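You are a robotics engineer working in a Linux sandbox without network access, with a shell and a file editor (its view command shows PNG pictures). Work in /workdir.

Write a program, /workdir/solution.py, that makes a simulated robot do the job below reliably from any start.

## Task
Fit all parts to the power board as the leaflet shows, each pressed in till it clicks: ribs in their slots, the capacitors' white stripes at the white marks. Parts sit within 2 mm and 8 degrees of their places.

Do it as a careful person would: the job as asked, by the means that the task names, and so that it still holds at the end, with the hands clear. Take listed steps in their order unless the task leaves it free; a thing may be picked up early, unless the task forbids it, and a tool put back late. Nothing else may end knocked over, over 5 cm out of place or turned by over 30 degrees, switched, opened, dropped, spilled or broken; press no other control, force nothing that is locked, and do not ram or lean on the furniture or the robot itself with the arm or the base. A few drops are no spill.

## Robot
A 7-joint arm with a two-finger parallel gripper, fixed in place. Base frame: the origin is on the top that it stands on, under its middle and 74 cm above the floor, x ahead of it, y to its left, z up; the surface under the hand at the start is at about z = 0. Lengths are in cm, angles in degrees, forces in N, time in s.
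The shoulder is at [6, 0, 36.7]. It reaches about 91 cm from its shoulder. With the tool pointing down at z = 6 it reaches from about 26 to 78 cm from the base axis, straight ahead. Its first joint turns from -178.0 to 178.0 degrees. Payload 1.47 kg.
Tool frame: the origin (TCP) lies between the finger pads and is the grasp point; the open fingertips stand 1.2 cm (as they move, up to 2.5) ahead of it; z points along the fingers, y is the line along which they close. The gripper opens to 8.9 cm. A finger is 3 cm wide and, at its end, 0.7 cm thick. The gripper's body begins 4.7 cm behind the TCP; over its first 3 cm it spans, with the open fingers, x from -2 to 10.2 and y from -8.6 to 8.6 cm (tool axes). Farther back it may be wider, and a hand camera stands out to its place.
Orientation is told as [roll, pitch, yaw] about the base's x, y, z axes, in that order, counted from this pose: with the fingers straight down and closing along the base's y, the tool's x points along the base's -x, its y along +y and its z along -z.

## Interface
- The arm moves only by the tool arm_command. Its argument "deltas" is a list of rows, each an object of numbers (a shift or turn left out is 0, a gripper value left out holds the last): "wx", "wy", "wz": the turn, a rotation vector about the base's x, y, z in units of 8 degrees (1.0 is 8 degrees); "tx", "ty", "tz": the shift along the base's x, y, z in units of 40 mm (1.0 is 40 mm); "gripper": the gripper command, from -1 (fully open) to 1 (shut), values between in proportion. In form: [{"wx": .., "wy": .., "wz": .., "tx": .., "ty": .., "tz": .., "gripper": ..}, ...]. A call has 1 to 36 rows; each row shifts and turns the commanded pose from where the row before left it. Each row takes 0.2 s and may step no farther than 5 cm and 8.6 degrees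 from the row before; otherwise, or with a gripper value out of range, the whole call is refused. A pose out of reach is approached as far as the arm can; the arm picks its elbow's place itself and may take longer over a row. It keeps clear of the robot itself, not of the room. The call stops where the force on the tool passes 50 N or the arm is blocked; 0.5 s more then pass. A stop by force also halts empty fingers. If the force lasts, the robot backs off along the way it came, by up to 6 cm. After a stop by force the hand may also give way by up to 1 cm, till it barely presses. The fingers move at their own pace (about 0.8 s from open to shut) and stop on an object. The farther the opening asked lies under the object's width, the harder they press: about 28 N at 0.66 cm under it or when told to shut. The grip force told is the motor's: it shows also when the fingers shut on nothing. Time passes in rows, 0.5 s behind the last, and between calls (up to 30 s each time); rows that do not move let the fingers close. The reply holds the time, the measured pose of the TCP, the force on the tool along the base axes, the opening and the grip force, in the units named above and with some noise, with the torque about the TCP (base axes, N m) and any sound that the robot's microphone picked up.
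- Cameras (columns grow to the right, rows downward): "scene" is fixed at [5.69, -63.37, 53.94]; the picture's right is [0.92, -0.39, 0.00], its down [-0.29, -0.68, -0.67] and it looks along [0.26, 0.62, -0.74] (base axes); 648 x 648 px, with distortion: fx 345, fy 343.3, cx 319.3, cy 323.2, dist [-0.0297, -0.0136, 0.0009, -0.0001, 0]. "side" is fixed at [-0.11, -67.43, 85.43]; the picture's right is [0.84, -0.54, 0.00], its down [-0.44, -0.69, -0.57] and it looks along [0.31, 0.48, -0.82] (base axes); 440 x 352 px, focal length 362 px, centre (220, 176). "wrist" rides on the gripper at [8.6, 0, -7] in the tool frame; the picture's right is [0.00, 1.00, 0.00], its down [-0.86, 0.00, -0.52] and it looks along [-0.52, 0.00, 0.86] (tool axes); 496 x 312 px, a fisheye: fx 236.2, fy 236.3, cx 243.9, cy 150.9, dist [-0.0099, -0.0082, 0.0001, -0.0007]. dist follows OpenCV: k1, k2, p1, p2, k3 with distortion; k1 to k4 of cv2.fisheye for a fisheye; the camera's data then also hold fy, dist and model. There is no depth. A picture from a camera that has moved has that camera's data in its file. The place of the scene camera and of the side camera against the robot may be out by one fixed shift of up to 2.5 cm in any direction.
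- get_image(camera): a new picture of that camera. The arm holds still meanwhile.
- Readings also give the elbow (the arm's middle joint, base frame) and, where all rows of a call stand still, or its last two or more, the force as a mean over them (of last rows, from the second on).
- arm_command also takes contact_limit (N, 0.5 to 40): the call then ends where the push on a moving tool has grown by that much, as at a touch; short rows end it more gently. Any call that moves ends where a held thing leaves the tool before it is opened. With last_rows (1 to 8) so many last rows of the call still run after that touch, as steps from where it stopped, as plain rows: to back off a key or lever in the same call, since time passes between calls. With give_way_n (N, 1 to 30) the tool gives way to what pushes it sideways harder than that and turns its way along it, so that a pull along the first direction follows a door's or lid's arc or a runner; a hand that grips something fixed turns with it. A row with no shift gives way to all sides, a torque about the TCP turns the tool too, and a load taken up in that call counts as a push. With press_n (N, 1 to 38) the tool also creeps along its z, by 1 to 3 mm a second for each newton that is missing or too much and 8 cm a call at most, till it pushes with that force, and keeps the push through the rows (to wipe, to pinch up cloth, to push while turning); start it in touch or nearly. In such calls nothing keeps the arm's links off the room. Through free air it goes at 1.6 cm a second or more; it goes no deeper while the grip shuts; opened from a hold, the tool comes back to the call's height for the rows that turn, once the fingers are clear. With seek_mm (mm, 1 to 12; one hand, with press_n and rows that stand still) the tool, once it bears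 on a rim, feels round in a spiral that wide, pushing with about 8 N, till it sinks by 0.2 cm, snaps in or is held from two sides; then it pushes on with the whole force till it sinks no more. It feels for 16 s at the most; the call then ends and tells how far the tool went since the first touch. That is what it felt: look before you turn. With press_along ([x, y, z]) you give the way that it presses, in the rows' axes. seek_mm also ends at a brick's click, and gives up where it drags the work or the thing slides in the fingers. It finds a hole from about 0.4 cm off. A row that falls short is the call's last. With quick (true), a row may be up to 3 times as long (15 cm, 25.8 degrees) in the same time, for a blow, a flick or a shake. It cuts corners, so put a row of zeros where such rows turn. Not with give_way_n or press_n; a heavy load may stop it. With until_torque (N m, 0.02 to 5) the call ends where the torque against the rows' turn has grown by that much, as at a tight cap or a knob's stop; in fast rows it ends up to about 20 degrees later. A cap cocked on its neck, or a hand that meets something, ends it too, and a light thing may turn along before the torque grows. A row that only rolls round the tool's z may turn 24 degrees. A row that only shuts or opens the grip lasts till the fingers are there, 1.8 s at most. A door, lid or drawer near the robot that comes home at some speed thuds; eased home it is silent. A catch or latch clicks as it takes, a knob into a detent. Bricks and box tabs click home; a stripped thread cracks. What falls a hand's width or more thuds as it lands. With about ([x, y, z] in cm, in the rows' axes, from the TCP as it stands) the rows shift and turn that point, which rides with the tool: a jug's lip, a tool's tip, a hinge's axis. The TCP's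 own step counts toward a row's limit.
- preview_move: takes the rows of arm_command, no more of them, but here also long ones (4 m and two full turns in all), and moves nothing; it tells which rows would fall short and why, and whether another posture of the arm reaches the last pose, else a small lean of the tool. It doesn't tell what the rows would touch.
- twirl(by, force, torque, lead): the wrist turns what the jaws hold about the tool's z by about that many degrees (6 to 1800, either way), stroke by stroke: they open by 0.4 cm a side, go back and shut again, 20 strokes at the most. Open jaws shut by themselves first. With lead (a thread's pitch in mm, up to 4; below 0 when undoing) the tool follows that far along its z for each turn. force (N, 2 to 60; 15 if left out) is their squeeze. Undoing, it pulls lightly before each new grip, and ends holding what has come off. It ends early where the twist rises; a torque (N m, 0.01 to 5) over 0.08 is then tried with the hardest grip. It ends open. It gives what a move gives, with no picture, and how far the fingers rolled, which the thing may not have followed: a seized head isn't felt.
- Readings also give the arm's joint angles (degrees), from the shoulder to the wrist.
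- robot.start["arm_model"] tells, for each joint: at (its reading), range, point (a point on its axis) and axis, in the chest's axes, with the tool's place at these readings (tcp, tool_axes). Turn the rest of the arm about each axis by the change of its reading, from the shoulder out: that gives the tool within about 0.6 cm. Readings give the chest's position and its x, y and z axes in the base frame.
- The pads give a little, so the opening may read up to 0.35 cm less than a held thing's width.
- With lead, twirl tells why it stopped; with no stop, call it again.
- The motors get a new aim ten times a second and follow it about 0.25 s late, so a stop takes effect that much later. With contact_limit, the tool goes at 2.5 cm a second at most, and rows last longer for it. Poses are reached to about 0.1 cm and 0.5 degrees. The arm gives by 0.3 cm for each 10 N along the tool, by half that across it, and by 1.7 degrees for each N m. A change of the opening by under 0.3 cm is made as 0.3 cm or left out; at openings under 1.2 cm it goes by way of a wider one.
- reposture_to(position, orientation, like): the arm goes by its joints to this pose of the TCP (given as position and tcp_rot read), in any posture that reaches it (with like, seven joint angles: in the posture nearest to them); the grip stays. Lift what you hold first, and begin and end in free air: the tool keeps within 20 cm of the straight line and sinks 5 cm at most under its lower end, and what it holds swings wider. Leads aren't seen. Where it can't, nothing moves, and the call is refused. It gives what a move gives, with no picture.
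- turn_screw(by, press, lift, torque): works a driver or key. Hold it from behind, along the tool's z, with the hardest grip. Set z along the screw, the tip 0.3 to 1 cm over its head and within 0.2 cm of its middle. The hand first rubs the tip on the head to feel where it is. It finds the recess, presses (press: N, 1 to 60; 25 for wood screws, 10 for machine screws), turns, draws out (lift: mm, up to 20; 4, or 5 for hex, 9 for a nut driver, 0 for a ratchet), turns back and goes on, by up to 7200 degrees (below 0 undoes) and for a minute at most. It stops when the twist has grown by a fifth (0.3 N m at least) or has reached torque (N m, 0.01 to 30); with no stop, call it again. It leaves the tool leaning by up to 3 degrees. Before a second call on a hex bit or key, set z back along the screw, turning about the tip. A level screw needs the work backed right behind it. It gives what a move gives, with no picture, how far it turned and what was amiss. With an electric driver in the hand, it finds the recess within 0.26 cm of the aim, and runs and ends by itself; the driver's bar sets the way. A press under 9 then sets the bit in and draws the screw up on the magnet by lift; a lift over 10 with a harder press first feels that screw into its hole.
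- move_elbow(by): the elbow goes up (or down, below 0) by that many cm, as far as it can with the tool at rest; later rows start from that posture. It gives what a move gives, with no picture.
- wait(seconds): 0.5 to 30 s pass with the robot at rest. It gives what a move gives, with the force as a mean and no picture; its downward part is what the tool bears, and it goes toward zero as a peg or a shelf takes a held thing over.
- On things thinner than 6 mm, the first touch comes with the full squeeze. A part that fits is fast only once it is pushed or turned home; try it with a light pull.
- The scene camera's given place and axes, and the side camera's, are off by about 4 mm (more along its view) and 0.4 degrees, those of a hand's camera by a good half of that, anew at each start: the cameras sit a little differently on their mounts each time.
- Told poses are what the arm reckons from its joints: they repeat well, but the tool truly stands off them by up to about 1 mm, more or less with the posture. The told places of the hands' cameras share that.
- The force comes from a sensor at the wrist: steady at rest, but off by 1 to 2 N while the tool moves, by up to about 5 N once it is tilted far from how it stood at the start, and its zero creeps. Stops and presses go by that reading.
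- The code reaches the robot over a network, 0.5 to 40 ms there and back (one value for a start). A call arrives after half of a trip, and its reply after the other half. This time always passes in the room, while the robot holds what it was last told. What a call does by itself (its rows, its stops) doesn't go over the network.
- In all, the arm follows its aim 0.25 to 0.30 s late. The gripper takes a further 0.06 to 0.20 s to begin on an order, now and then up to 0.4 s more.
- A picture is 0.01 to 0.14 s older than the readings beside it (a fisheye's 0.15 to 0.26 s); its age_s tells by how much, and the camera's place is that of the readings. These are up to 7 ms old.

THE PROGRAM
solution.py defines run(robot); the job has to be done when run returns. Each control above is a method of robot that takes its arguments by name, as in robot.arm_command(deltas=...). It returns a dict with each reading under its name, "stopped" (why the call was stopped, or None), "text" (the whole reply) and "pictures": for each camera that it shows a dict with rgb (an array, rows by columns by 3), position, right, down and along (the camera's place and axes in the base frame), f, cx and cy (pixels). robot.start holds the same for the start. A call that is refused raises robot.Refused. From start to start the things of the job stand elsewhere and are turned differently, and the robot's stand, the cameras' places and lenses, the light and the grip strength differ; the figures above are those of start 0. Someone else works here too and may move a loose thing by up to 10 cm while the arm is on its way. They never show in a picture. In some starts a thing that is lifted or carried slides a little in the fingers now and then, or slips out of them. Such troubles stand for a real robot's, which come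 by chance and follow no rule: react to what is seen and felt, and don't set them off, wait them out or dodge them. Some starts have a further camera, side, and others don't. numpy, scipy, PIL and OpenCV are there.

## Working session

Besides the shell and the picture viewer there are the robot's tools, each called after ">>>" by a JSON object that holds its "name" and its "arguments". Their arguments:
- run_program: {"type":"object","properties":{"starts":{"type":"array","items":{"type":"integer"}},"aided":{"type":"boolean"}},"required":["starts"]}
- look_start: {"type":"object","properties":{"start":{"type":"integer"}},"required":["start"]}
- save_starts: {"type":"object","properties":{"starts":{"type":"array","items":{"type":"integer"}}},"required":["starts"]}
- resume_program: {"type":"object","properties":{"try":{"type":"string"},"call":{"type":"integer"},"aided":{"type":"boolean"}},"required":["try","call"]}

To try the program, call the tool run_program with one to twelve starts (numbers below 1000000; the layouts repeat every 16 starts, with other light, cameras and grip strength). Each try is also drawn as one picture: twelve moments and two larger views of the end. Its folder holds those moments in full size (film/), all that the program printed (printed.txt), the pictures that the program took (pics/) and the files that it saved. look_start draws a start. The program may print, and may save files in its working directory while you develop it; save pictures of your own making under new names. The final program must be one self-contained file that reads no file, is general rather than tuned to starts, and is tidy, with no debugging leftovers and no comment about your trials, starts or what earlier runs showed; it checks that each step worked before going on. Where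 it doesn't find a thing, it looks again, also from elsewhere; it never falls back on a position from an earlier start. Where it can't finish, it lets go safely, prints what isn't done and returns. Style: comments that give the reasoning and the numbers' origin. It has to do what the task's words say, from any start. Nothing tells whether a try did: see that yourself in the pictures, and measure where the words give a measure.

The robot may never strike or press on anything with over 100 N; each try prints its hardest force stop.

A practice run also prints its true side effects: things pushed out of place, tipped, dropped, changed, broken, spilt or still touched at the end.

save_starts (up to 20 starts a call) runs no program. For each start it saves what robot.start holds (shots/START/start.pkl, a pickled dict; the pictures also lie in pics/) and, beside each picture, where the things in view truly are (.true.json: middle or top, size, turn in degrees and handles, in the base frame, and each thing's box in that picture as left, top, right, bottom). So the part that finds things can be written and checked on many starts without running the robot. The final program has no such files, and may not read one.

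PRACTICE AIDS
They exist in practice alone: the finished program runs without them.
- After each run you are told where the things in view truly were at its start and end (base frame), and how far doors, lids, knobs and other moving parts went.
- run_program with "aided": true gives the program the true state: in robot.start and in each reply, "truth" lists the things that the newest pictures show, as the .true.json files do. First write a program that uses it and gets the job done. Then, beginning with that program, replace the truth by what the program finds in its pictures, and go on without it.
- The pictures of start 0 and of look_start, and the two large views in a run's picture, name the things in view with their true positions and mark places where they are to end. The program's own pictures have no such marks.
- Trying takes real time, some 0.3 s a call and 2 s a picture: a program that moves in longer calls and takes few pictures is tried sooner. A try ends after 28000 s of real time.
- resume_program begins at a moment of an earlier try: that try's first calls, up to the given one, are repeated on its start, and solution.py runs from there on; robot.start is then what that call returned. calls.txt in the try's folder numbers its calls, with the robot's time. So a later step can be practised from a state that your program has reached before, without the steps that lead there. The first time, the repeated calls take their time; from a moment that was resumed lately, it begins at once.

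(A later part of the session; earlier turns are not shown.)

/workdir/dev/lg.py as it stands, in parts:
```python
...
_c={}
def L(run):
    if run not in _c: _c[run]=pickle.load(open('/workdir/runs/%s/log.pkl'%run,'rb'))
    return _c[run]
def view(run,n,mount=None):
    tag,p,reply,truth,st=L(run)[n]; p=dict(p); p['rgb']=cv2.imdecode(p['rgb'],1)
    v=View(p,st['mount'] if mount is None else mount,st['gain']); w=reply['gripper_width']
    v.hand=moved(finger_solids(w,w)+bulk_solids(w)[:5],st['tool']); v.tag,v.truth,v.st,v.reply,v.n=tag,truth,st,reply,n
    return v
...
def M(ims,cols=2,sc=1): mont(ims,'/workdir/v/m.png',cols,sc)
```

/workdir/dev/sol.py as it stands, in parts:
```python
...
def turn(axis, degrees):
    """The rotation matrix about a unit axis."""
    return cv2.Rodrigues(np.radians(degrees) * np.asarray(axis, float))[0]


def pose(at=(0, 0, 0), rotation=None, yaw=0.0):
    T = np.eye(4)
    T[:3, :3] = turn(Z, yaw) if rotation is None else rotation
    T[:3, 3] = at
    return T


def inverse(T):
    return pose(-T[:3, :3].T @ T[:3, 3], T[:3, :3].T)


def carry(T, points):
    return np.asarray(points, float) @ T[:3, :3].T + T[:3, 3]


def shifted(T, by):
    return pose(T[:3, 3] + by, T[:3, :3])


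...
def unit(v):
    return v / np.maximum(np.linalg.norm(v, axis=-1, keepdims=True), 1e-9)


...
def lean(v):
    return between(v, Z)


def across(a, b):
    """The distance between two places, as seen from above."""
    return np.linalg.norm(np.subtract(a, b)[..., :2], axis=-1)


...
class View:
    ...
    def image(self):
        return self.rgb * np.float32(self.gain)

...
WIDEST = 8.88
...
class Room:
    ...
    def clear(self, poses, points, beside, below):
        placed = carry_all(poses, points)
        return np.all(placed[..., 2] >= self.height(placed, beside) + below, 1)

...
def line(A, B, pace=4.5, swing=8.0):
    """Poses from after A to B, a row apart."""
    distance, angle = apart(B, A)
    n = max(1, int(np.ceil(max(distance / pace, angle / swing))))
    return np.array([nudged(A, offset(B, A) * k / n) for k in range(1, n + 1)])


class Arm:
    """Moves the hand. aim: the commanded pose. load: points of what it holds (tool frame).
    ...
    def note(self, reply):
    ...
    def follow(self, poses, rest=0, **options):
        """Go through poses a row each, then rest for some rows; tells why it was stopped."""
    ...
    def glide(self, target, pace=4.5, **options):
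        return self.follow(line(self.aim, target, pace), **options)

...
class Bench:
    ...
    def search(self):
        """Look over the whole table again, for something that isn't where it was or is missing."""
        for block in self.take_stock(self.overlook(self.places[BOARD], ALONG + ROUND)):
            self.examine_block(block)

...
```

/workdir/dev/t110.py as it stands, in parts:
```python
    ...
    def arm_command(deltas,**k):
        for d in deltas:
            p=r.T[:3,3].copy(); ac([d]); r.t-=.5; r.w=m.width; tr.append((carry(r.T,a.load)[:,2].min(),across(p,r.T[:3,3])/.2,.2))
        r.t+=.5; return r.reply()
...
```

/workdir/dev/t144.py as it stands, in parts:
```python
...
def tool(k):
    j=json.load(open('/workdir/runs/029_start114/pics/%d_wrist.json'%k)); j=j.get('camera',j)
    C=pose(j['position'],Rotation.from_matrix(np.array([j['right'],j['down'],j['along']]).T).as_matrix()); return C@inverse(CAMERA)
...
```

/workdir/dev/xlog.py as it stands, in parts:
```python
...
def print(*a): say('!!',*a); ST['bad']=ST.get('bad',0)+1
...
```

```bash
cd /workdir/dev; awk '$1>=755 && $1<=925' ../runs/034_start115/log.txt | cut -c1-260; head -14 ../runs/034_start115/log.txt | cut -c1-220
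```

```text
 756   touch f [ 0. -0.  1.] off [0.04 0.02 0.  ] 
 756   let go at [12.04 45.52  2.4 ] f [ 0. -1.  1.]
 760 TAKE ring choke at [12. 46.  2.] cost 0.8 w 1.4 mg 0.60 lean 0->0 board FINAL
 765   hover #81 moved [ 0.03  0.04 -0.  ] 
 770   took w 1.56 grip 28
 780   hold #82 sh 0.52 e 0.46 tip 1 gain 1.00 d [-0.04 -0.05 -0.  ]  
 780   socket d [ 0.02 -0.02] e 0.22
 782   touch f [ 15.   5. -13.] off [-0.98 -0.17  2.87] 
 784   press f [13.  3.  7.] off [-1.03 -0.18  2.85] 
 793   seek 3 f [17.  5. -7.] off [-1.86 -0.7   2.81] 
 797    STOP stopped in row 3: the force on the tool passed its limit at 60 N (the readings are from after the stop); the c fill/insert/enter/approach/travel/follow/follow
 797 !! ring choke: stopped in row 3: the force on the tool passed its limit at 60 N (the readings are from after the stop); the commanded pose is now the measured one
 806   hold #83 sh 0.46 e 0.67 tip 1 gain 1.00 d [-0.06 -0.06  0.  ]  SLID
 810   touch f [-0. -0.  1.] off [0.06 0.05 0.04] 
 810   let go at [12.09 45.6   2.44] f [ 0. -0.  1.]
 826 EXAMINE [12. 46.  2.] #84-86 ring   []
 826 TAKE ring choke at [12. 46.  2.] cost 0.9 w 1.4 mg 0.60 lean 0->0 board FINAL
 842   hover #87 moved [ 0.01 -0.02  0.  ] 
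 846   took w 1.56 grip 28
 853    STOP the force on the tool passed its limit at 68 N (the readings are from after the stop); the commanded pose is n fill/insert/enter/approach/travel/<genexpr>/swing
 853 !! ring choke: the force on the tool passed its limit at 68 N (the readings are from after the stop); the commanded pose is now the measured one
 860   hold #88 sh 0.42 e 0.64 tip 1 gain 1.00 d [-0.07 -0.06 -0.  ]  
 864   touch f [0. 0. 1.] off [ 0.08  0.01 -0.05] 
 864   let go at [12.27 45.7   2.35] f [ 0. -1.  1.]
 883 EXAMINE [12. 46.  2.] #89-91 ring   []
 883 TAKE ring choke at [12. 46.  2.] cost 1.6 w 1.4 mg 0.60 lean 0->0 board FINAL
 895   hover #92 moved [-0.01  0.02  0.  ] 
 899   took w 1.56 grip 27
 908    STOP the held thing left the tool; the commanded pose is now the measured one fill/insert/enter/approach/travel/<genexpr>/swing
 908 !! ring choke: the held thing left the tool; the commanded pose is now the measured one
 908   let go at [38.69 32.25  7.61] f [ 0. -0.  0.]
 924 EXAMINE [39. 32.  4.] #93-95 ring   []
 924 TAKE ring choke at [37. 32.  7.] cost 11.4 w 3.8 mg 0.40 lean 5->0 table[ 2. 46.] lying
  92 SURVEY #16 mount [ 0.04  0.21 -0.77][-0.1  0.3  0.3] ['[34.08 40.98 -0.01][ -0.   -0.2 -90. ]', '[25.58 16.95 -0.  ][  0.   0. -90.]', '[21.4  61.98 -0.  ][  0.    0.  -63.9]'] leaf ['[64.17 41.42 13.25][  0.    0. 
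  92 SOCKET 0 capacitor real 219
 117   stripe #19 turned 0.6 
 117 EXAMINE [20. 66.  3.] #16-19 capac  []
 117 TAKE capacitor at [20. 66.  3.] cost 0.9 w 2.9 mg 0.60 lean 0->0 board FINAL
 124   hover #20 moved [ 0.01 -0.05  0.  ] 
 128   took w 2.99 grip 28
 137   hold #21 sh 0.27 e 0.80 tip 1 gain 0.99 d [ 0.  0. -0.]  
 137   socket d [0.05 0.06] e 0.53
 141   touch f [ 0.  0. -1.] off [0.02 0.05 1.  ] 
 143   press f [-2. -3.  9.] off [-0.   -0.06  0.57] 
 150     heard: snap
 151   bear  9@0.71 14@0.67 17@0.61 15@0.23 3@0.23 side N 4 drift 0.08 rot 0.6
 151   let go at [38.89 50.18  4.94] f [1. 1. 3.]
```

View /workdir/runs/034_start115/film.png

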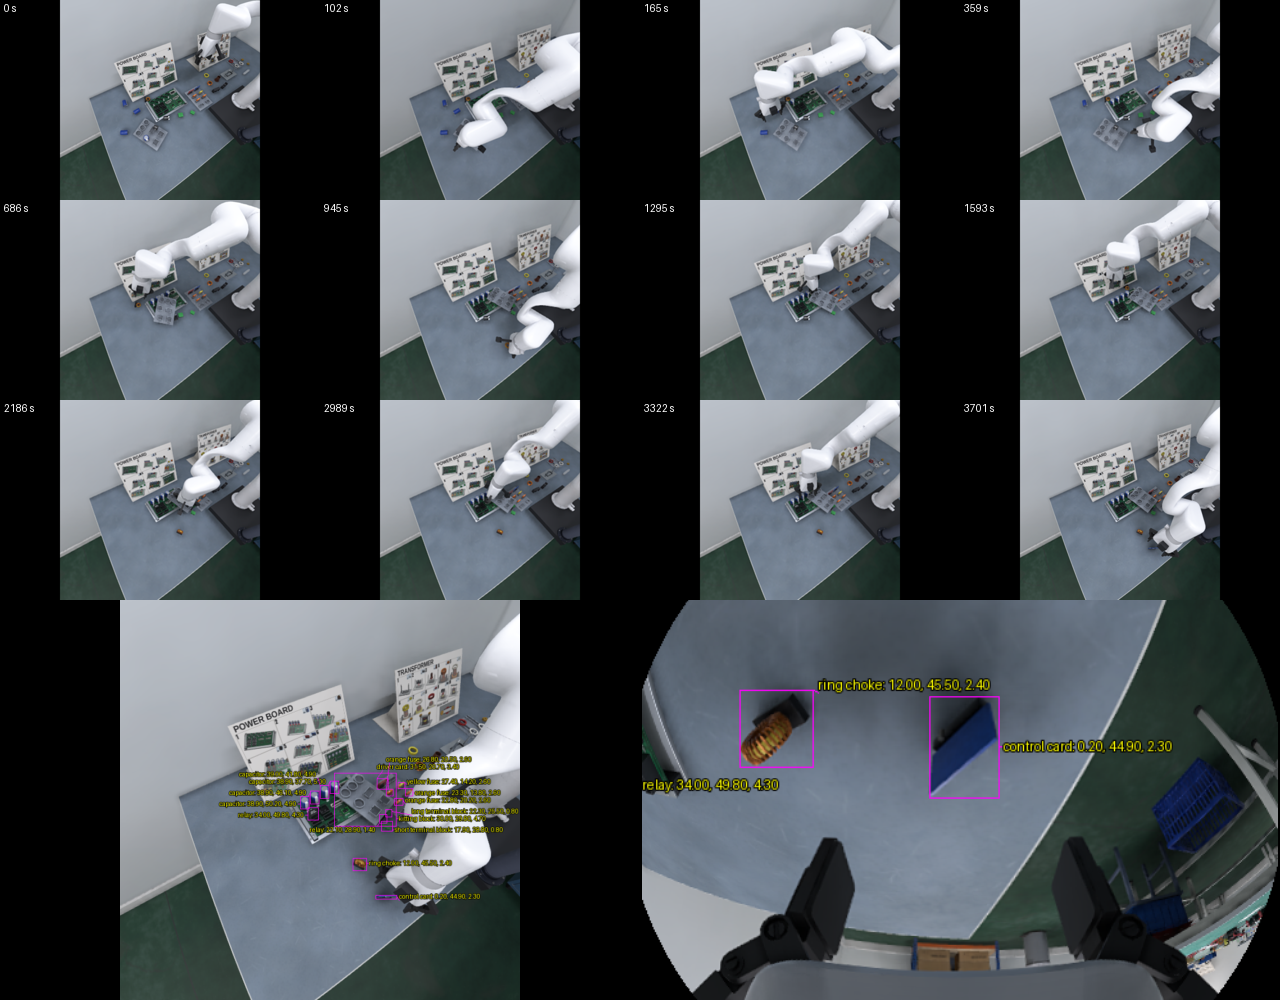

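```bash
cd /workdir/dev; awk '$1>=476 && $1<=760' ../runs/034_start115/log.txt | cut -c1-230; ls ../runs/034_start115 ../runs/034_start115/film
```

```text
 476   stripe #54 turned 0.4 
 476 SOCKET 3 capacitor real 685
 476 TAKE capacitor at [50. 67.  1.] cost 12.5 w 2.9 mg 0.25 lean 36->60 ring nests up
 483   hover #55 moved [-0.07  0.07 -0.  ] 
 487   took w 2.99 grip 28
 497   hold #56 sh 0.32 e 0.82 tip 7 gain 0.88 d [-0.1  -0.06 -0.  ]  
 497   socket d [ 0.19 -0.24] e 0.47
 502   touch f [-0. -0.  1.] off [-0.    0.05  0.14] 
 502   let go at [25.3  68.28  3.54] f [ 0. -0.  1.]
 528   stripe #60 turned 1.3 
 528 EXAMINE [25. 68.  3.] #57-60 capac  []
 528 TAKE capacitor at [25. 69.  3.] cost 5.3 w 2.9 mg 0.60 lean 25->30 board FINAL
 538   hover #61 moved [0.03 0.   0.  ] 
 543   took w 2.97 grip 28
 551     heard: thud
 556   hold #62 sh 0.49 e 0.64 tip 2 gain 0.98 d [ 0.03  0.04 -0.  ]  
 556   socket d [-0.02  0.05] e 0.31
 558   touch f [0. 0. 1.] off [ 0.05 -0.01  2.3 ] 
 560   press f [-0. -2.  8.] off [0.29 0.03 1.72] 
 576   seek 3 f [-1. -2.  7.] off [-0.34 -0.81  1.33] 
 581   hold #63 sh 0.48 e 0.64 tip 2 gain 0.98 d [0.01 0.02 0.  ]  SLID
 581   socket d [-0.01  0.03] e 0.27
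 584   touch f [ 0. -1.  2.] off [ 0.18 -0.02  1.93] 
 585   press f [-0. -3.  8.] off [ 0.2  -0.06  1.04] 
 597     heard: snap
 598   bear  5@1.29 10@1.24 14@1.12 14@0.73 21@0.66 26@0.64 31@0.49 32@0.30 1@0.31 side N 6 drift 0.27 rot 0.9
 598   let go at [38.85 37.46  5.06] f [ 1. -1.  1.]
 607   stripe #64 turned 0.5 
 607 SOCKET 4 ring choke real 822
 619 EXAMINE [45. 51.  2.] #65-67 ring   []
 644 EXAMINE [45. 52.  1.] #68-70 ring   []
 644 !! ring choke: the fingers can't get at it
 644 SLIDE [45.58 47.2   3.23][ 180.    0. -170.] [43.89 56.75  3.23] 0
 667   slid to [44.12 55.81  9.25]
 679 EXAMINE [44. 59.  2.] #71-73 ring   []
 679 TAKE ring choke at [44. 60.  1.] cost 12.0 w 3.8 mg 0.40 lean 6->0 table[12. 46.] lying
 690   hover #74 moved [-0.   -0.02 -0.  ] 
 694   took w 3.81 grip 28
 703   hold #75 sh 0.20 e 0.70 tip 2 gain 0.97 d [-0.02 -0.01  0.  ]  
 707   touch f [ 0. -1.  1.] off [ 0.01 -0.02  0.03] 
 707   let go at [12.01 45.48  1.03] f [-0. -1.  1.]
 719 EXAMINE [12. 46.  1.] #76-78 ring   []
 719 TAKE ring choke at [12. 46.  1.] cost 10.2 w 3.4 mg 0.25 lean 50->45 table[12. 46.] up
 737   hover #79 moved [ 0.05 -0.1  -0.  ] 
 742   took w 3.67 grip 28
 753   hold #80 sh 0.19 e 0.85 tip 0 gain 1.00 d [0.05 0.05 0.  ]  
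 756   touch f [ 0. -0.  1.] off [0.04 0.02 0.  ] 
 756   let go at [12.04 45.52  2.4 ] f [ 0. -1.  1.]
 760 TAKE ring choke at [12. 46.  2.] cost 0.8 w 1.4 mg 0.60 lean 0->0 board FINAL
../runs/034_start115:
calls.txt
film
film.png
log.pkl
log.txt
pics
printed.txt
solution.py
table.pkl

../runs/034_start115/film:
00_0s.png
01_102s.png
02_165s.png
03_359s.png
04_686s.png
05_945s.png
06_1295s.png
07_1593s.png
08_2186s.png
09_2989s.png
10_3322s.png
11_3701s.png
```

```bash
cd /workdir/dev; cat > t178.py <<'E'
from lg import *
M([view('034_start115',n).image.clip(0,255).astype(np.uint8)[...,::-1] for n in (57,58,59,60,61,62)])
E
python3 t178.py; awk '$2+0>=538 && $2+0<=556' ../runs/034_start115/calls.txt | cut -c1-200 | head -20; head -3 ../runs/034_start115/calls.txt | cut -c1-200; cat xlog.py | head -120
```

```text
328 538.3 s arm_command
329 538.3 s get_image
330 539.4 s arm_command
331 541.8 s arm_command
332 543.0 s arm_command
333 545.2 s arm_command
334 547.2 s arm_command
335 548.6 s reposture_to
336 549.7 s reposture_to
337 550.8 s reposture_to
338 551.9 s reposture_to
339 552.9 s reposture_to
340 554.0 s reposture_to
341 555.6 s arm_command
342 555.6 s get_image
1 1.6 s arm_command
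2 3.4 s reposture_to
3 4.6 s arm_command
import pickle, time, traceback, sys, builtins
np.set_printoptions(suppress=True,precision=2,linewidth=250)
LOG=[]; ST={'reply':{},'job':None,'truth':[],'t0':time.time(),'f':None}
def desc(T): return '%s%s'%(np.round(T[:3,3],2),np.round(Rotation.from_matrix(T[:3,:3]).as_euler('xyz',degrees=True),1))
def say(*a): builtins.print('%4.0f'%ST['reply'].get('time_s',0),*a,file=ST['f'],flush=True)
def print(*a): say('!!',*a); ST['bad']=ST.get('bad',0)+1
_note=Arm.note
def note(self,reply):
    ST['reply']={k:v for k,v in reply.items() if k not in('pictures','truth')}; _note(self,reply)
    h=[l for l in reply['text'].splitlines() if l.startswith('heard')]
    if h and ST['f']: say('   ',h[0])
    if ST['f'] and reply['stopped'] and 'force on the tool has grown' not in reply['stopped'] and not any(w in reply['stopped'] for w in ('sank','felt','spiral','changed by as much')): say('   STOP',reply['stopped'][:110],'/'.join(f.name for f in traceback.extract_stack()[-9:-1] if f.name!='g'))
Arm.note=note
def state():
    j=ST['job']; b=j.bench; h=j.hand
    return dict(places={f.name:T for f,T in b.places.items()},parts=[(p.kind.name,p.T.copy(),p.sure,p.socket and BOARD.sockets.index(p.socket)) for p in b.parts],
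      blobs=[(x.hue,x.place,x.strength,x.real) for x in b.blobs],held=h.part and h.part.kind.name,hold=h.hold,mount=b.eye.mount,gain=b.eye.gain,leaflets=[s.T for s in b.leaflets],wall=b.wall and b.wall[0].T,tool=j.arm.tool,joints=j.arm.joints)
def _logged(self):
    o=self.arm.robot.get_image(camera="wrist"); p=o["pictures"]["wrist"]; ST['truth']=o.get('truth',[])
    names=[f.name for f in traceback.extract_stack()[-8:-1] if f.name!='g']
    q=dict(p); q['rgb']=cv2.imencode('.png',p['rgb'])[1]
    LOG.append(('/'.join(names),q,ST['reply'],ST['truth'],state()))
    view=View(p,self.mount,self.gain); w=self.arm.width
    view.hand=moved(finger_solids(w,w)+bulk_solids(w)[:5],self.arm.tool); view.n=len(LOG)-1
    return view
Eye.snap=_logged
def terr(kind,T,axes=np.eye(3)):
    c=[t for t in ST['truth'] if t['name']==kind.name]
    if not c: return ''
    tr=min(c,key=lambda t:np.linalg.norm(T[:3,3]-t['centre'])); mid=carry(T,(0,.1*(kind.rib is not None),0))
    ya=(heading(T[:3,0])-tr['yaw']+180)%360-180
    if kind.twofold: ya=(ya+90)%180-90
    return 'ERR%s tilt %.0f/%d yaw %.0f'%((mid-tr['centre'])@axes,lean(T[:3,2]),tr['tilt'],ya)
def wrap(cls,name,before=None,after=None):
    f=getattr(cls,name)
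    def g(self,*a,**k):
        s=before(self,*a,**k) if before else None
        r=f(self,*a,**k)
        if after: after(self,r,s,*a,**k)
        return r
    setattr(cls,name,g)
REF=False
def intool(h,first=False):
    c=[t for t in ST['truth'] if t['name']==h.part.kind.name]
    if not c: return ''
    T=h.arm.tool@h.hold; tr=min(c,key=lambda t:np.linalg.norm(T[:3,3]-t['centre'])); p=carry(inverse(h.arm.tool),tr['centre'])
    if first: ST['p0']=p
    d=p-ST['p0']
    return 'SLID%s'%d if np.linalg.norm(d)>.3 else ''
def dm(m):
    t0,t1=m.part.T@m.G,m.goal.T@m.G
    return '%s at %s cost %.1f w %.1f mg %.2f lean %.0f->%.0f %s %s'%(m.part.kind.name,m.part.T[:3,3].round(0),m.cost,m.width,m.margin,lean(-t0[:3,2]),lean(-t1[:3,2]),m.goal.fixture.name[-10:] if m.goal.fixture else 'table%s'%m.goal.T[:2,3].round(0),'FINAL' if m.goal.final else 'up' if m.goal.T[2,2]>.9 else 'lying')
wrap(Hand,'grasp',lambda s,m:say('TAKE',dm(m)),lambda s,r,b,m:(REF and s.eye.snap(),say('  took w %.2f grip %.0f'%(s.arm.width,ST['reply']['grip_force']))))
wrap(Hand,'last_look',None,lambda s,r,b,p:say('  hover #%d moved %s'%(len(LOG)-1,r),terr(p.kind,shifted(p.T,r))))
wrap(Hand,'slide',lambda s,x:say('SLIDE',desc(x.first),x.last[:3,3],x.opening),lambda s,r,_,x:say('  slid to',s.arm.tool[:3,3]))
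FITLOG=[]
_align=align
def align(*a,**k):
    f=_align(*a,**k); FITLOG.append(f); del FITLOG[:-8]; return f
def _ch(s,r,b,v):
    f=min(FITLOG[:4],key=lambda f:f.left); t=FITLOG[4]
    say('  hold #%d sh %.2f e %.2f tip %.0f gain %.2f d %s'%(v.n,f.share,f.edges,apart(t.T,s.arm.tool@b)[1],t.left/max(f.left,1e-6),(offset(s.hold,b)*[1,1,1,57,57,57])[[0,2,4]]),terr(s.part.kind,s.arm.tool@s.hold),'SLID' if s.doubt else '')
wrap(Hand,'check_hold',lambda s,v:(FITLOG.clear(),s.hold)[1],_ch)
def _cs(s,r,b,v,g): say('  socket d %s e %.2f'%(r[:2,3]-g.T[:2,3],max(f.edges for f in FITLOG[-2:])))
wrap(Hand,'check_socket',None,_cs)
def off():
    h=ST['job'].hand; a=h.arm
    return 'f %s off %s'%((a.force-a.zero).round(0),(a.tool@h.hold)[:3,3]-ST['T'][:3,3] if h.part else a.tool[:3,3])
def _ap(s,r,b,g): ST['T']=r; say('  touch',off(),'' if 'force on' in (s.arm.stopped or '') else (s.arm.stopped or 'no stop')[:60])
wrap(Hand,'approach',None,_ap)
def _pr(s,r,b,force,**k):
    if force>1: say('  seek %d'%k['seek_mm'] if k else '  press',off(),(r or 'None')[17:45])
wrap(Arm,'press',None,_pr)
_fo=Arm.follow
def follow(self,*a,**k):
    r=_fo(self,*a,**k)
    if ST.get('bear') is not None: ST['bear'].append((self.force-self.zero,self.tool))
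    return r
Arm.follow=follow
def _b0(s,*a): ST['bear']=[]; return s.tool
def _b1(s,r,b,force,low):
    tr,ST['bear']=ST['bear'],None
    say('  bear','' if ST['job'].hand.part else 'TIP',' '.join('%.0f@%.2f'%(f[2],T[2,3]-low) for f,T in tr),'side N %.0f drift %.2f rot %.1f'%(max(np.hypot(*f[:2]) for f,T in tr),max(across(T[:3,3],b[:3,3]) for f,T in tr),max(apart(T,b)[1] for f,T in tr)))
wrap(Arm,'bear_down',_b0,_b1)
wrap(Hand,'let_go',lambda s:s.part and say('  let go at',(s.arm.tool@s.hold)[:3,3],'f',s.arm.force.round(0)))
def _ex(s,r,b,place,rad):
    say('EXAMINE',np.round(place),'#%d-%d'%(b,len(LOG)-1),' | '.join('%s%s %s'%(p.kind.name[:5],'' if p.sure else '?',terr(p.kind,p.T)) for p in s.loose() if across(p.T[:3,3],place)<3),[(x.hue[:3],round(float(x.strength),2)) for x in s.blobs if x.real and across(x.place,place)<8])
wrap(Bench,'examine',lambda s,p,r:len(LOG),_ex)
wrap(Bench,'read_stripe',None,lambda s,r,b,p:say('  stripe #%d turned %.1f'%(len(LOG)-1,apart(r,p.T)[1]),terr(p.kind,r)))
def _sv(s,r,b): say('SURVEY #%d'%len(LOG),'mount',desc(s.eye.mount),[desc(T) for T in s.places.values()],'leaf',[desc(x.T) for x in s.leaflets[1::2]],[p.kind.name[:3]+'?'*(not p.sure) for p in s.loose()],'real %.0f'%(time.time()-ST['t0']))
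wrap(Bench,'survey',None,_sv); wrap(Bench,'search',None,_sv)
wrap(Hand,'press_home',None,lambda s,r,b,p:say('  press_home',p.kind.name,r))
def _in(s,r,b):
    for p in s.bench.parts:
        if p.socket: say('FINAL',p.kind.name,terr(p.kind,s.bench.places[BOARD]@p.socket.seat))
wrap(Job,'inspect',None,_in)
def _fill(s,r,b,*a):
    if len(LOG)>800 or ST['reply']['time_s']>3600: raise RuntimeError('too long')
wrap(Job,'examine',None,_fill)
wrap(Job,'fill',lambda s,so:say('SOCKET',BOARD.sockets.index(so),so.kind.name,'real %.0f'%(time.time()-ST['t0'])))
_init=Job.__init__
def init(s,robot): _init(s,robot); ST['job']=s
Job.__init__=init
_run=run
def run(robot):
    ST['f']=open('log.txt','w'); ST['t0']=time.time()
    try: _run(robot)
    except BaseException: say(traceback.format_exc()[-1500:]); builtins.print('CRASH')
    finally:
        j=ST['job']
        m='END fitted %d troubles %d sim %.0f real %.0f'%(sum(bool(p.socket) for p in j.bench.parts),ST.get('bad',0)-1,ST['reply']['time_s'],time.time()-ST['t0']); say(m); builtins.print(m)
        pickle.dump(LOG,open('log.pkl','wb')); pickle.dump((j.bench.bare,j.bench.table,j.bench.clutter),open('table.pkl','wb'))
_fl=Job.fill
def _fill2(s,so):
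    try: return _fl(s,so)
    except Trouble as t:
        print('GIVEN UP',t); s.empty_hand(); ST.setdefault('gave',[]).append(so); return Part(FUSE_20,pose(),False)
Job.fill=_fill2

_es=Job.empty_sockets
```

View /workdir/v/m.png

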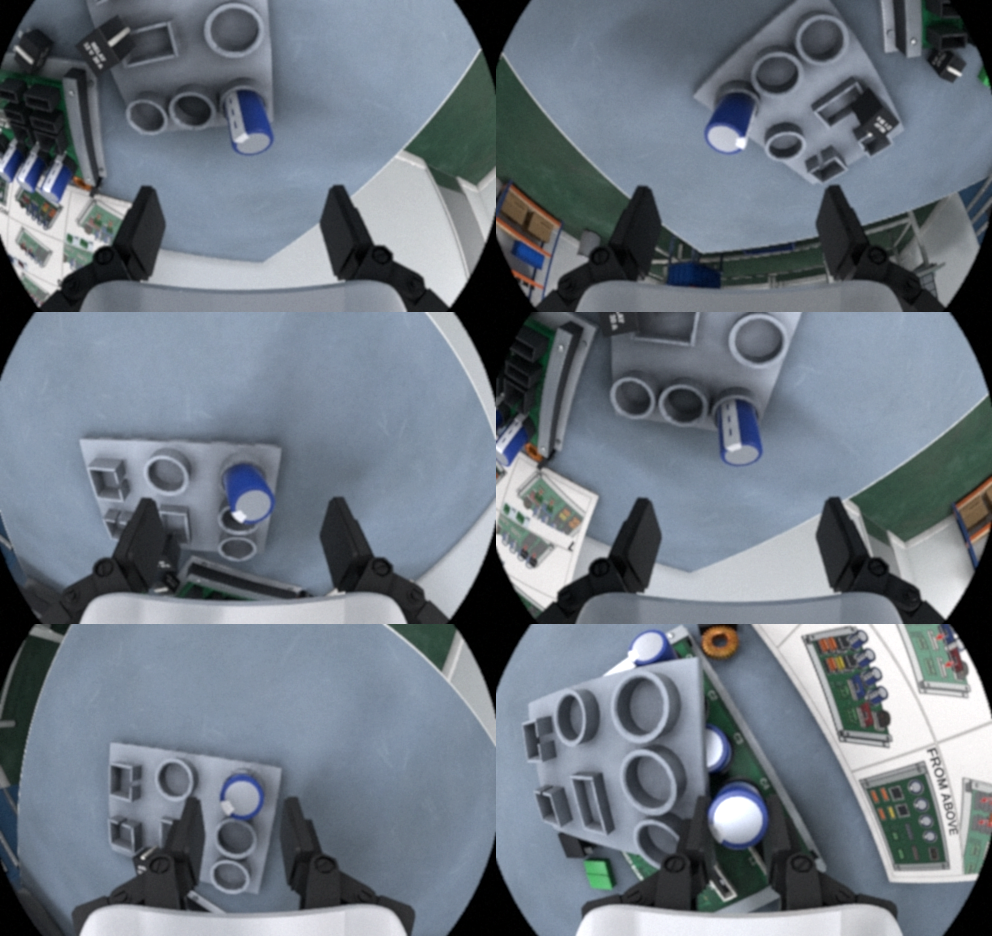

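```bash
cd /workdir/dev
cat > t179.py <<'E'
import glob,re,collections,numpy as np
rows=[]
for fn in sorted(glob.glob('/workdir/runs/0[23]*/log.txt')):
    run=fn.split('/')[-2]
    if run<'025': continue
    kind=None; heard=False; stop=None; seek=False
    for l in open(fn):
        m=re.search(r'TAKE (.*) at ',l)
        if m: kind=m.group(1)[:5] if 'fuse' not in l and 'card at' not in l and 'terminal' not in l else 'fuse' if 'fuse' in l else 'card' if 'card at' in l else 'term'; heard=False; stop=None; seek=False
        if 'heard: snap' in l or 'heard: click' in l: heard=True
        if '  seek' in l: seek=True
        m=re.search(r'passed its limit at (\d+)',l)
        if m and 'STOP' in l: stop=int(m.group(1))
        if re.search(r'^ *\d+   bear',l):
            tr=np.array([[float(a),float(b)] for a,b in re.findall(r'(-?\d+)@(-?[\d.]+)',l)]); tip='TIP' in l
            tr[:,1]-=.4 if tip else .15
            rows.append((run,l.split()[0],kind,tip,heard,stop,seek,tr)); heard=False; stop=None
import pickle; pickle.dump(rows,open('/tmp/bear.pkl','wb'))
print(len(rows))
for k in sorted({r[2] for r in rows}):
    rs=[r for r in rows if r[2]==k and not r[3] and len(r[7])>2]
    ok=[r for r in rs if r[4]]
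    h=np.array([r[7][-3,1]-r[7][-1,1] for r in ok]); f=np.array([r[7][:-2,0].max() for r in ok])
    print(k,len(rs),'clicked',len(ok),'last jump pct',np.percentile(h,[5,50,95,100]).round(2),'force',np.percentile(f,[5,50,95,100]).round(0),'stops',[r[5] for r in rs if r[5]])
for r in rows:
    if r[3]: print(r[0],r[1],r[2],'click' if r[4] else '-',r[5],'seek' if r[6] else '',' '.join('%.0f@%.2f'%tuple(x) for x in r[7][[0,*range(max(1,len(r[7])-4),len(r[7]))]]))
E
python3 t179.py
```

```text
868
capac 269 clicked 265 last jump pct [0.23 0.42 0.5  0.62] force [14. 20. 28. 31.] stops [62]
card 7 clicked 7 last jump pct [0.15 0.25 0.37 0.38] force [ 8.  9. 11. 12.] stops []
fuse 267 clicked 261 last jump pct [0.16 0.37 0.45 0.5 ] force [ 9. 15. 22. 24.] stops []
relay 135 clicked 131 last jump pct [0.15 0.39 0.57 0.6 ] force [14. 19. 28. 35.] stops [52]
ring  58 clicked 56 last jump pct [0.08 0.11 0.13 0.23] force [11. 18. 26. 29.] stops []
term 99 clicked 99 last jump pct [0.08 0.1  0.13 0.13] force [10. 18. 25. 26.] stops []
025_start51 162 capac click 50  5@0.48 21@0.47 27@0.46 31@0.09 1@0.09
025_start53 908 relay - None seek -0@1.01 39@0.52 41@0.52 45@0.52 7@0.56
026_start73 166 capac click None  6@0.26 12@0.25 17@0.20 19@0.02 1@0.03
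026_start74 1335 fuse click None seek 6@0.59 24@0.45 32@0.44 27@-0.03 0@0.00
027_start87 517 capac click None  7@0.24 14@0.23 17@0.00 0@0.01
028_start90 1403 fuse click None seek 7@0.50 10@0.28 11@0.04 0@0.04
028_start91 929 ring  click None  7@0.23 14@0.21 20@0.20 23@0.11 1@0.13
028_start91 1595 fuse click None seek 4@0.68 10@0.64 16@0.60 13@0.06 0@0.08
028_start95 182 capac click None  6@0.42 23@0.41 29@0.39 28@0.00 1@0.02
028_start98 1027 relay - None seek 7@0.68 32@0.62 39@0.61 43@0.61 0@0.57
028_start98 1378 fuse click None  7@0.71 10@0.61 17@0.44 14@0.07 1@0.10
028_start98 1823 term - None  7@0.22 39@0.09 40@0.08 43@0.08 4@0.09
032_start110 1228 relay - None seek 7@1.14 36@1.08 41@1.08 43@1.08 3@1.16
034_start119 1129 fuse click None seek 7@0.51 14@0.48 21@0.47 18@0.01 1@0.03
034_start126 1040 relay click 175 seek 6@0.74 37@0.71 41@0.70 42@0.70 3@0.10
034_start126 1281 fuse click None seek 7@0.59 13@0.51 18@0.47 18@0.01 1@0.04
```

```bash
cd /workdir/dev; awk '$1>=975 && $1<=1110' ../runs/028_start98/log.txt | cut -c1-200 | head -32; echo; awk '$1>=1170 && $1<=1230' ../runs/032_start110/log.txt | cut -c1-200 | tail -14; cat > t180.py <<'E'
from lg import *
v=view('034_start126',102); st=v.st
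T=st['tool']@st['hold']; B=st['places']['board']
print('tool in board',(inverse(B)@st['tool']).round(2)); print('part in board',(inverse(B)@T).round(2))
M([view('034_start126',n).image.clip(0,255).astype(np.uint8)[...,::-1] for n in (101,102)],2,1.3)
E
python3 t180.py
```

```text
 977   touch f [-0. -0.  1.] off [ 0.07 -0.02  0.82] 
 979   press f [-2.  1. 12.] off [ 0.13 -0.07  0.81] 
 996   seek 3 f [-1.  0.  8.] off [0.03 0.5  0.61]  it sank and bears again, or
1010   bear  8@0.76 15@0.76 22@0.75 29@0.74 33@0.74 36@0.71 37@0.64 37@0.52 37@0.38 37@0.18 1@0.18 side N 3 drift 0.03 rot 0.7
1010   let go at [ 39.85 -33.69   4.3 ] f [-0.  0.  1.]
1027   bear TIP 7@1.08 14@1.07 20@1.04 25@1.02 32@1.02 39@1.01 43@1.01 0@0.97 side N 2 drift 0.04 rot 0.6
1029   press_home relay False
1029 !! relay: it doesn't go home
1040 EXAMINE [ 40. -34.   4.] #110-112 relay  []
1040 TAKE relay at [ 40. -34.   5.] cost 1.4 w 2.8 mg 0.60 lean 2->0 board FINAL
1045   hover #113 moved [ 0.06 -0.02  0.  ] 
1049   took w 2.80 grip 27
1052   hold #114 sh 0.15 e 0.87 tip 0 gain 1.01 d [-0.05 -0.03 -0.  ]  
1052   socket d [0.12 0.  ] e 0.65
1056   touch f [-0. -0.  1.] off [-0.05  0.02  1.35] 
1058   press f [-3.  2.  9.] off [-0.03  0.01  0.74] 
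1067   seek 3 f [0. 0. 8.] off [-0.08  0.11  0.62]  it sank and bears again, or
1075     heard: snap
1076   bear  7@0.78 16@0.77 23@0.77 26@0.68 27@0.33 0@0.33 side N 3 drift 0.08 rot 0.9
1076   let go at [ 39.81 -33.74   4.45] f [1. 0. 0.]
1078 SOCKET 6 relay real 1260
1078 TAKE relay at [ 36. -25.   2.] cost 11.8 w 2.8 mg 0.25 lean 30->60 table[ 45. -10.] up
1084   hover #115 moved [-0.04  0.05  0.  ] 
1088   took w 2.80 grip 28
1103   hold #116 sh 0.23 e 0.84 tip 0 gain 1.00 d [-0.07 -0.04 -0.  ]  
1106   touch f [-0.  0.  0.] off [0.05 0.05 0.04] 
1106   let go at [ 45.05 -10.45   1.94] f [0. 1. 0.]
1109 TAKE relay at [ 45. -10.   2.] cost 2.2 w 2.8 mg 0.60 lean 0->0 board FINAL

1170   took w 2.81 grip 28
1188   hold #127 sh 0.16 e 0.85 tip 3 gain 0.93 d [-0.03 -0.02  0.  ] ERR[-0.03 -0.03  0.01] tilt 1/1 yaw 1 
1188   socket d [ 0.   -0.06] e 0.66
1190   touch f [ -8.  -4. -13.] off [1.31 0.15 3.94] 
1192   press f [-5. -3. -2.] off [ 2.48 -0.1   2.15] 
1198   seek 3 f [-7. -4. -4.] off [3.99 0.15 0.35]  it sank and bears again, or
1209    STOP stopped in row 2: the force on the tool passed its limit at 52 N (the readings are from after the stop); the c _fill2/fill/insert/bear_down/follow/follow
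1210   bear  5@0.44 10@0.47 16@0.46 21@0.45 25@0.38 30@0.30 33@0.26 -13@0.26 -13@0.26 side N 9 drift 0.07 rot 0.8
1210   let go at [ 48.82 -33.81   4.43] f [-0.  0.  0.]
1228   bear TIP 7@1.54 13@1.52 19@1.52 25@1.50 31@1.49 36@1.48 41@1.48 43@1.48 3@1.56 side N 2 drift 0.08 rot 0.8
1230   press_home relay False
1230 !! relay: it doesn't go home
tool in board [[-0.    1.   -0.   -8.8 ]
 [ 1.    0.   -0.   -0.14]
 [-0.   -0.   -1.   10.29]
 [ 0.    0.    0.    1.  ]]
part in board [[ 1.   -0.    0.   -8.81]
 [ 0.    1.    0.   -0.2 ]
 [-0.   -0.    1.    7.44]
 [ 0.    0.    0.    1.  ]]
```

View /workdir/v/m.png

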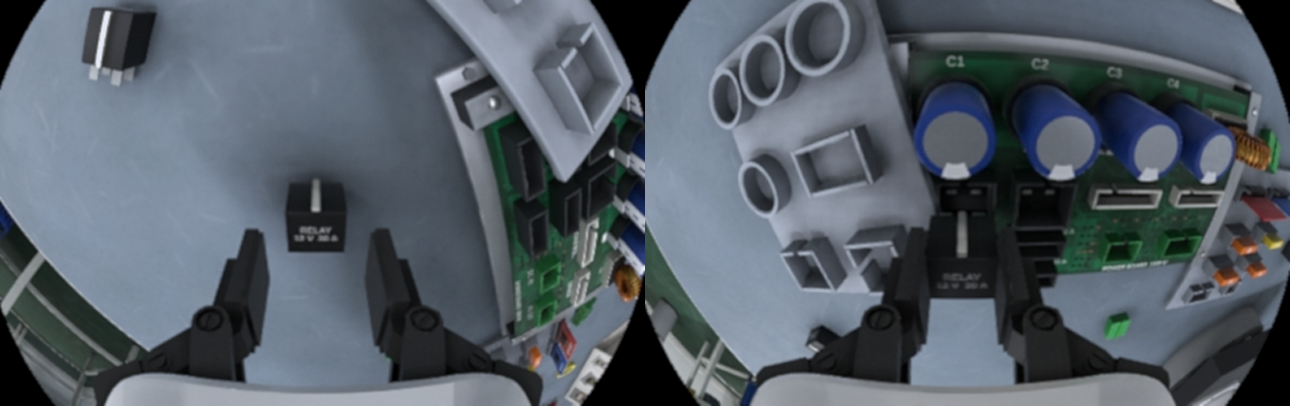

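```bash
cd /workdir/dev; awk '$1>=616 && $1<=753' ../runs/034_start126/log.txt | cut -c1-200; echo; for f in ../runs/02[5-8]*/log.txt ../runs/03[04]*/log.txt; do awk -v r=$(basename $(dirname $f)) '/TAKE capacitor at .* 3\.\] .*FINAL/{l=$0; sub(/.*lean /,"",l); sub(/ board.*/,"",l); print l}' $f; done | sort | uniq -c | sort -k1 -n -r | awk '{printf "%s x%s; ",$2,$1}'; echo; grep -c thud ../runs/02[5-8]*/log.txt ../runs/03[04]*/log.txt | grep -v ":0" | sed 's/..\/runs\///; s/\/log.txt//' | tr '\n' ' '
```

```text
 616 EXAMINE [ 47. -18.   1.] #65-67 capac  []
 616 TAKE capacitor at [ 47. -18.   1.] cost 8.1 w 2.9 mg 0.40 lean 45->45 ring nests up
 636   hover #68 moved [ 0.02  0.08 -0.  ] 
 641   took w 2.92 grip 28
 654   hold #69 sh 0.40 e 0.87 tip 1 gain 0.99 d [ 0.03  0.04 -0.  ]  
 654   socket d [0.12 0.22] e 0.70
 659   touch f [-1. -1.  1.] off [-0.05 -0.03  0.81] 
 661   press f [-1. -1.  2.] off [-0.14 -0.03  0.53] 
 678   seek 2 f [-2. -1.  6.] off [-0.15  0.02  0.06] 
 680   let go at [ 64.02 -32.63   3.49] f [ 0. -2.  1.]
 704   stripe #73 turned 0.1 
 704 EXAMINE [ 64. -33.   3.] #70-73 capac  []
 704 TAKE capacitor at [ 64. -33.   3.] cost 3.1 w 2.9 mg 0.60 lean 17->15 board FINAL
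 713   hover #74 moved [-0.01  0.    0.  ] 
 718   took w 2.96 grip 28
 732   hold #75 sh 0.32 e 0.66 tip 2 gain 0.97 d [ 0.02  0.05 -0.  ]  
 732   socket d [-0.06  0.01] e 0.62
 737   touch f [ 0. -1. -0.] off [ 0.07 -0.02  0.96] 
 739   press f [-1.  2. 10.] off [0.1  0.04 0.48] 
 745     heard: snap
 746   bear  10@0.63 17@0.58 23@0.50 21@0.09 0@0.09 side N 3 drift 0.07 rot 0.8
 746   let go at [ 32.68 -38.87   4.84] f [ 0. -3.  0.]
 753   stripe #76 turned 0.1 
 753 SOCKET 4 ring choke real 1049

0->0 x202; 10->0 x11; 11->0 x10; 12->0 x9; 9->0 x6; 13->0 x4; 7->0 x3; 1->0 x3; 8->0 x2; 6->0 x2; 5->0 x1; 25->30 x1; 17->15 x1; 15->15 x1; 14->0 x1; 13->15 x1; 10->15 x1; 
025_start48:1 025_start57:1 025_start59:1 026_start72:1 026_start73:1 026_start75:1 027_start77:1 027_start84:1 034_start115:1 034_start120:1 
```

```bash
cd /workdir/dev; cat > t181.py <<'E'
# caps taken from a ring nest: estimated lean of the cap, hand, nest; does the hold picture show anything odd
from lg import *
import glob
for d in sorted(glob.glob('/workdir/runs/02[678]_*')+glob.glob('/workdir/runs/034_*')):
    run=d.split('/')[-1]
    try: log=L(run)
    except Exception as e: continue
    for n,(tag,p,reply,truth,st) in enumerate(log):
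        if tag.endswith('last_look/_logged') or 'last_look' in tag:
            B=st['places'].get(RING_BLOCK.name)
            if B is None: continue
            ps=[(nm,T) for nm,T,_,so in st['parts'] if so is None and across(T[:3,3],st['tool'][:3,3])<4]
            for nm,T in ps[:1]:
                q=carry(inverse(B),T[:3,3])
                if nm=='capacitor' and abs(q[0])<6 and abs(q[1])<9 and lean(T[:3,2])<30 and (lean(T[:3,2])>1 or lean(-st['tool'][:3,2])>5):
                    print(run,n,'t %.0f'%reply['time_s'],q.round(2),'cap lean %.1f hand %.0f'%(lean(T[:3,2]),lean(-st['tool'][:3,2])))
    import lg; lg._c.clear()
E
python3 t181.py
```

```text
026_start66 76 t 621 [4.03 6.47 3.37] cap lean 10.8 hand 11
026_start66 126 t 1105 [-3.95 -0.07  3.33] cap lean 10.5 hand 10
026_start67 67 t 505 [-4.39  0.15  3.38] cap lean 9.3 hand 9
026_start68 57 t 447 [4.39 6.38 3.39] cap lean 9.0 hand 9
026_start69 62 t 515 [-4.4   0.23  3.36] cap lean 10.8 hand 11
026_start71 25 t 181 [4.39 5.98 3.39] cap lean 10.1 hand 10
026_start71 57 t 486 [4.03 6.47 3.35] cap lean 9.7 hand 10
026_start71 71 t 636 [-0.26  6.32  3.39] cap lean 10.0 hand 10
026_start72 40 t 316 [-4.51  0.08  3.37] cap lean 11.1 hand 11
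027_start78 71 t 645 [-4.49 -0.11  3.38] cap lean 7.0 hand 7
027_start79 72 t 642 [3.98 6.37 3.36] cap lean 11.8 hand 12
027_start82 51 t 449 [-0.16  6.12  3.35] cap lean 12.6 hand 12
027_start83 37 t 269 [-4.   -0.21  3.39] cap lean 11.3 hand 11
027_start83 63 t 516 [-4.48 -0.09  3.36] cap lean 11.7 hand 12
027_start83 72 t 610 [-4.4   6.49  3.4 ] cap lean 11.8 hand 9
027_start85 46 t 369 [-4.46  0.23  3.32] cap lean 13.8 hand 14
027_start87 70 t 653 [-0.51  6.26  3.39] cap lean 9.7 hand 10
028_start102 49 t 426 [-4.1  -0.18  3.41] cap lean 6.3 hand 6
028_start89 32 t 257 [-4.42  0.1   3.41] cap lean 7.6 hand 8
028_start91 33 t 234 [-0.17  6.32  3.34] cap lean 12.7 hand 13
028_start94 89 t 761 [3.83 5.72 3.42] cap lean 11.6 hand 12
028_start95 72 t 613 [4.14 6.2  3.36] cap lean 12.4 hand 13
028_start96 58 t 475 [4.47 6.4  3.41] cap lean 10.7 hand 10
028_start98 25 t 187 [-0.26  6.    3.47] cap lean 12.4 hand 12
028_start99 37 t 276 [-4.04 -0.25  3.37] cap lean 11.7 hand 12
034_start115 61 t 538 [-4.34  6.49  3.4 ] cap lean 12.7 hand 25
034_start116 45 t 360 [-4.35  0.33  3.35] cap lean 12.4 hand 12
034_start118 54 t 493 [-3.94  0.31  3.38] cap lean 9.5 hand 10
034_start118 75 t 725 [-4.47 -0.05  3.37] cap lean 11.4 hand 12
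034_start119 25 t 208 [4.28 5.97 3.45] cap lean 10.3 hand 10
034_start120 35 t 300 [-3.86 -0.01  3.4 ] cap lean 11.2 hand 11
034_start120 100 t 879 [0.12 5.82 3.37] cap lean 9.9 hand 10
034_start122 32 t 257 [4.38 6.2  3.43] cap lean 8.3 hand 8
034_start122 62 t 594 [-3.82  0.22  3.38] cap lean 12.2 hand 12
034_start122 76 t 739 [-3.77 -0.05  3.37] cap lean 12.6 hand 12
034_start124 57 t 516 [4.38 6.32 3.41] cap lean 6.2 hand 6
034_start126 74 t 713 [-4.56 -0.09  3.33] cap lean 11.6 hand 17
```

```bash
cd /workdir/dev; cat > t178.py <<'E'
from lg import *
import sys
M([view(sys.argv[1],int(n)).image.clip(0,255).astype(np.uint8)[...,::-1] for n in sys.argv[2:]])
E
python3 t178.py 034_start126 73 74 75 76; awk '$2+0>=712 && $2+0<=733' ../runs/034_start126/calls.txt | tr '\n' ';'; python3 - <<'E'
from lg import *
for run,ns in (('034_start126',(74,75)),('034_start115',(61,62))):
    for n in ns:
        r=L(run)[n][2]; print(run,n,r['contact_force'],r.get('mean force'),r['ft_torque'],list(r))
    st=L(run)[ns[0]][4]; T=min((T for nm,T,_,so in st['parts'] if so is None),key=lambda T:across(T[:3,3],st['tool'][:3,3]))
    print(' cap axis',T[:3,2].round(2),'tool y',st['tool'][:3,1].round(2),'tool z',st['tool'][:3,2].round(2),'to block centre',unit((st['places'][RING_BLOCK.name][:3,3]-T[:3,3])*[1,1,0]).round(2))
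E
```

```text
418 712.4 s reposture_to;419 713.4 s arm_command;420 713.4 s get_image;421 714.5 s arm_command;422 716.9 s arm_command;423 718.0 s arm_command;424 720.2 s arm_command;425 721.5 s arm_command;426 722.5 s reposture_to;427 723.5 s reposture_to;428 724.6 s reposture_to;429 725.7 s reposture_to;430 726.7 s reposture_to;431 727.8 s reposture_to;432 728.9 s reposture_to;433 730.4 s reposture_to;434 731.5 s reposture_to;435 732.5 s arm_command;436 732.5 s get_image;034_start126 74 [0.0, -0.6, 0.0] None [0.09, 0.01, 0.01] ['stopped', 'text', 'time_s', 'position', 'tcp_rot', 'contact_force', 'ft_torque', 'gripper_width', 'grip_force', 'joint angles', 'elbow', "joints allow a turn about the tool's z of", 'chest position', 'chest axes']
034_start126 75 [-0.1, -0.2, -0.3] None [0.04, -0.01, 0.0] ['stopped', 'text', 'time_s', 'position', 'tcp_rot', 'contact_force', 'ft_torque', 'gripper_width', 'grip_force', 'joint angles', 'elbow', "joints allow a turn about the tool's z of", 'chest position', 'chest axes']
 cap axis [ 0.2  -0.02  0.98] tool y [-0.98 -0.1   0.19] tool z [-0.17 -0.24 -0.96] to block centre [-1.   -0.02 -0.  ]
034_start115 61 [-0.2, -0.3, 0.6] None [0.03, -0.08, -0.01] ['stopped', 'text', 'time_s', 'position', 'tcp_rot', 'contact_force', 'ft_torque', 'gripper_width', 'grip_force', 'joint angles', 'elbow', "joints allow a turn about the tool's z of", 'chest position', 'chest axes']
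034_start115 62 [-0.1, -0.7, 1.3] None [0.03, 0.02, 0.04] ['stopped', 'text', 'time_s', 'position', 'tcp_rot', 'contact_force', 'ft_torque', 'gripper_width', 'grip_force', 'joint angles', 'elbow', "joints allow a turn about the tool's z of", 'chest position', 'chest axes']
 cap axis [0.08 0.2  0.98] tool y [ 0.81  0.55 -0.18] tool z [-0.36  0.23 -0.91] to block centre [-0.5  -0.86 -0.  ]
```

View /workdir/v/m.png

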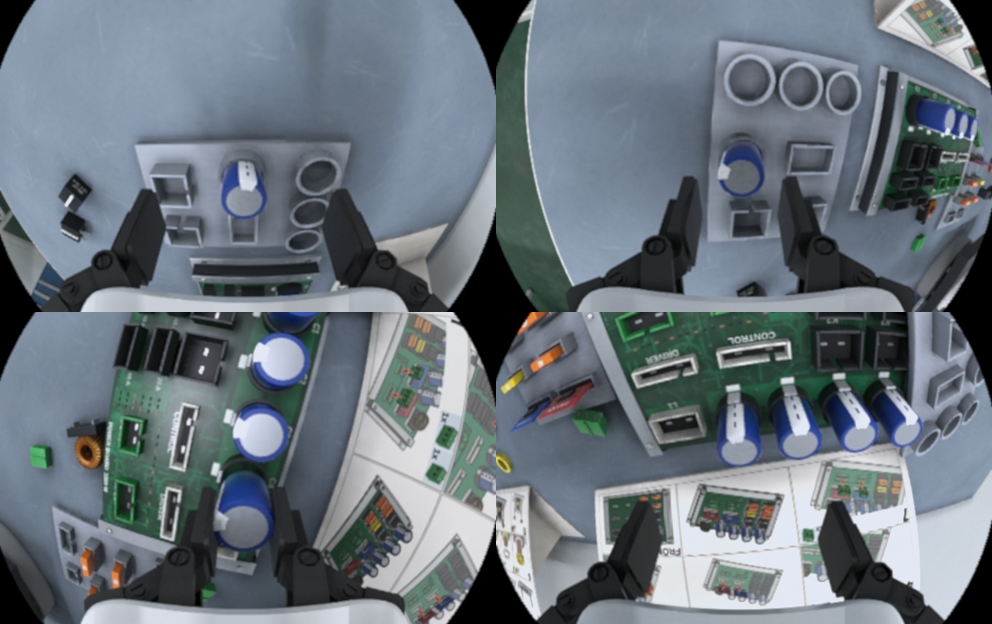

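```bash
cd /workdir/dev; cat > xlift.py <<'E'

def run(robot):
    np.set_printoptions(suppress=True, precision=2)
    arm = Arm(robot); arm.opening = 1.8
    def show(tag):
        r = robot.arm_command(deltas=[{"gripper": 1 - 2 * 1.8 / WIDEST}] * 3); arm.note(r)
        print(tag, 'z %.2f' % arm.tool[2, 3], 'f', arm.force, 'tq', r['ft_torque'], 'w', arm.width)
    show('gripped')
    if STRAIGHTEN:
        axis = unit(np.array(AXIS)); R = turn(unit(np.cross(axis, Z)), lean(axis)); pivot = np.array(CENTRE) - 1.6 * axis
        target = pose(pivot + R @ (arm.aim[:3, 3] - pivot), R @ arm.aim[:3, :3])
        print(arm.follow(line(arm.aim, target, swing=4), rest=1)); show('straight')
    for step in (0.8, 1.6, 2.5):
        print(arm.glide(shifted(arm.aim, step * Z), pace=0.4, contact_limit=14, rest=1)); show('lift')
        if step > 1: robot.get_image(camera="wrist")
E
python3 - <<'E'
from lg import *
for run,n in (('034_start126',74),('034_start115',61)):
    st=L(run)[n][4]; T=min((T for nm,T,_,so in st['parts'] if so is None),key=lambda T:across(T[:3,3],st['tool'][:3,3]))
    open('/tmp/par_%s.py'%run[-3:],'w').write('AXIS=%s\nCENTRE=%s\n'%(T[:3,2].tolist(),T[:3,3].tolist()))
E
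cat build.py; (cat sol.py xlift.py /tmp/par_115.py; echo "STRAIGHTEN=False") > ../solution.py
```

```text
import glob,sys
src=''.join(open(f).read() for f in sorted(glob.glob('/workdir/dev/src/*.py')))
open('/workdir/dev/sol.py','w').write(src)
if len(sys.argv)>1:
    extra=''.join('\n\n'+open(f).read() for f in sys.argv[1:] if f!='final')
    open('/workdir/solution.py','w').write(src+extra)
```

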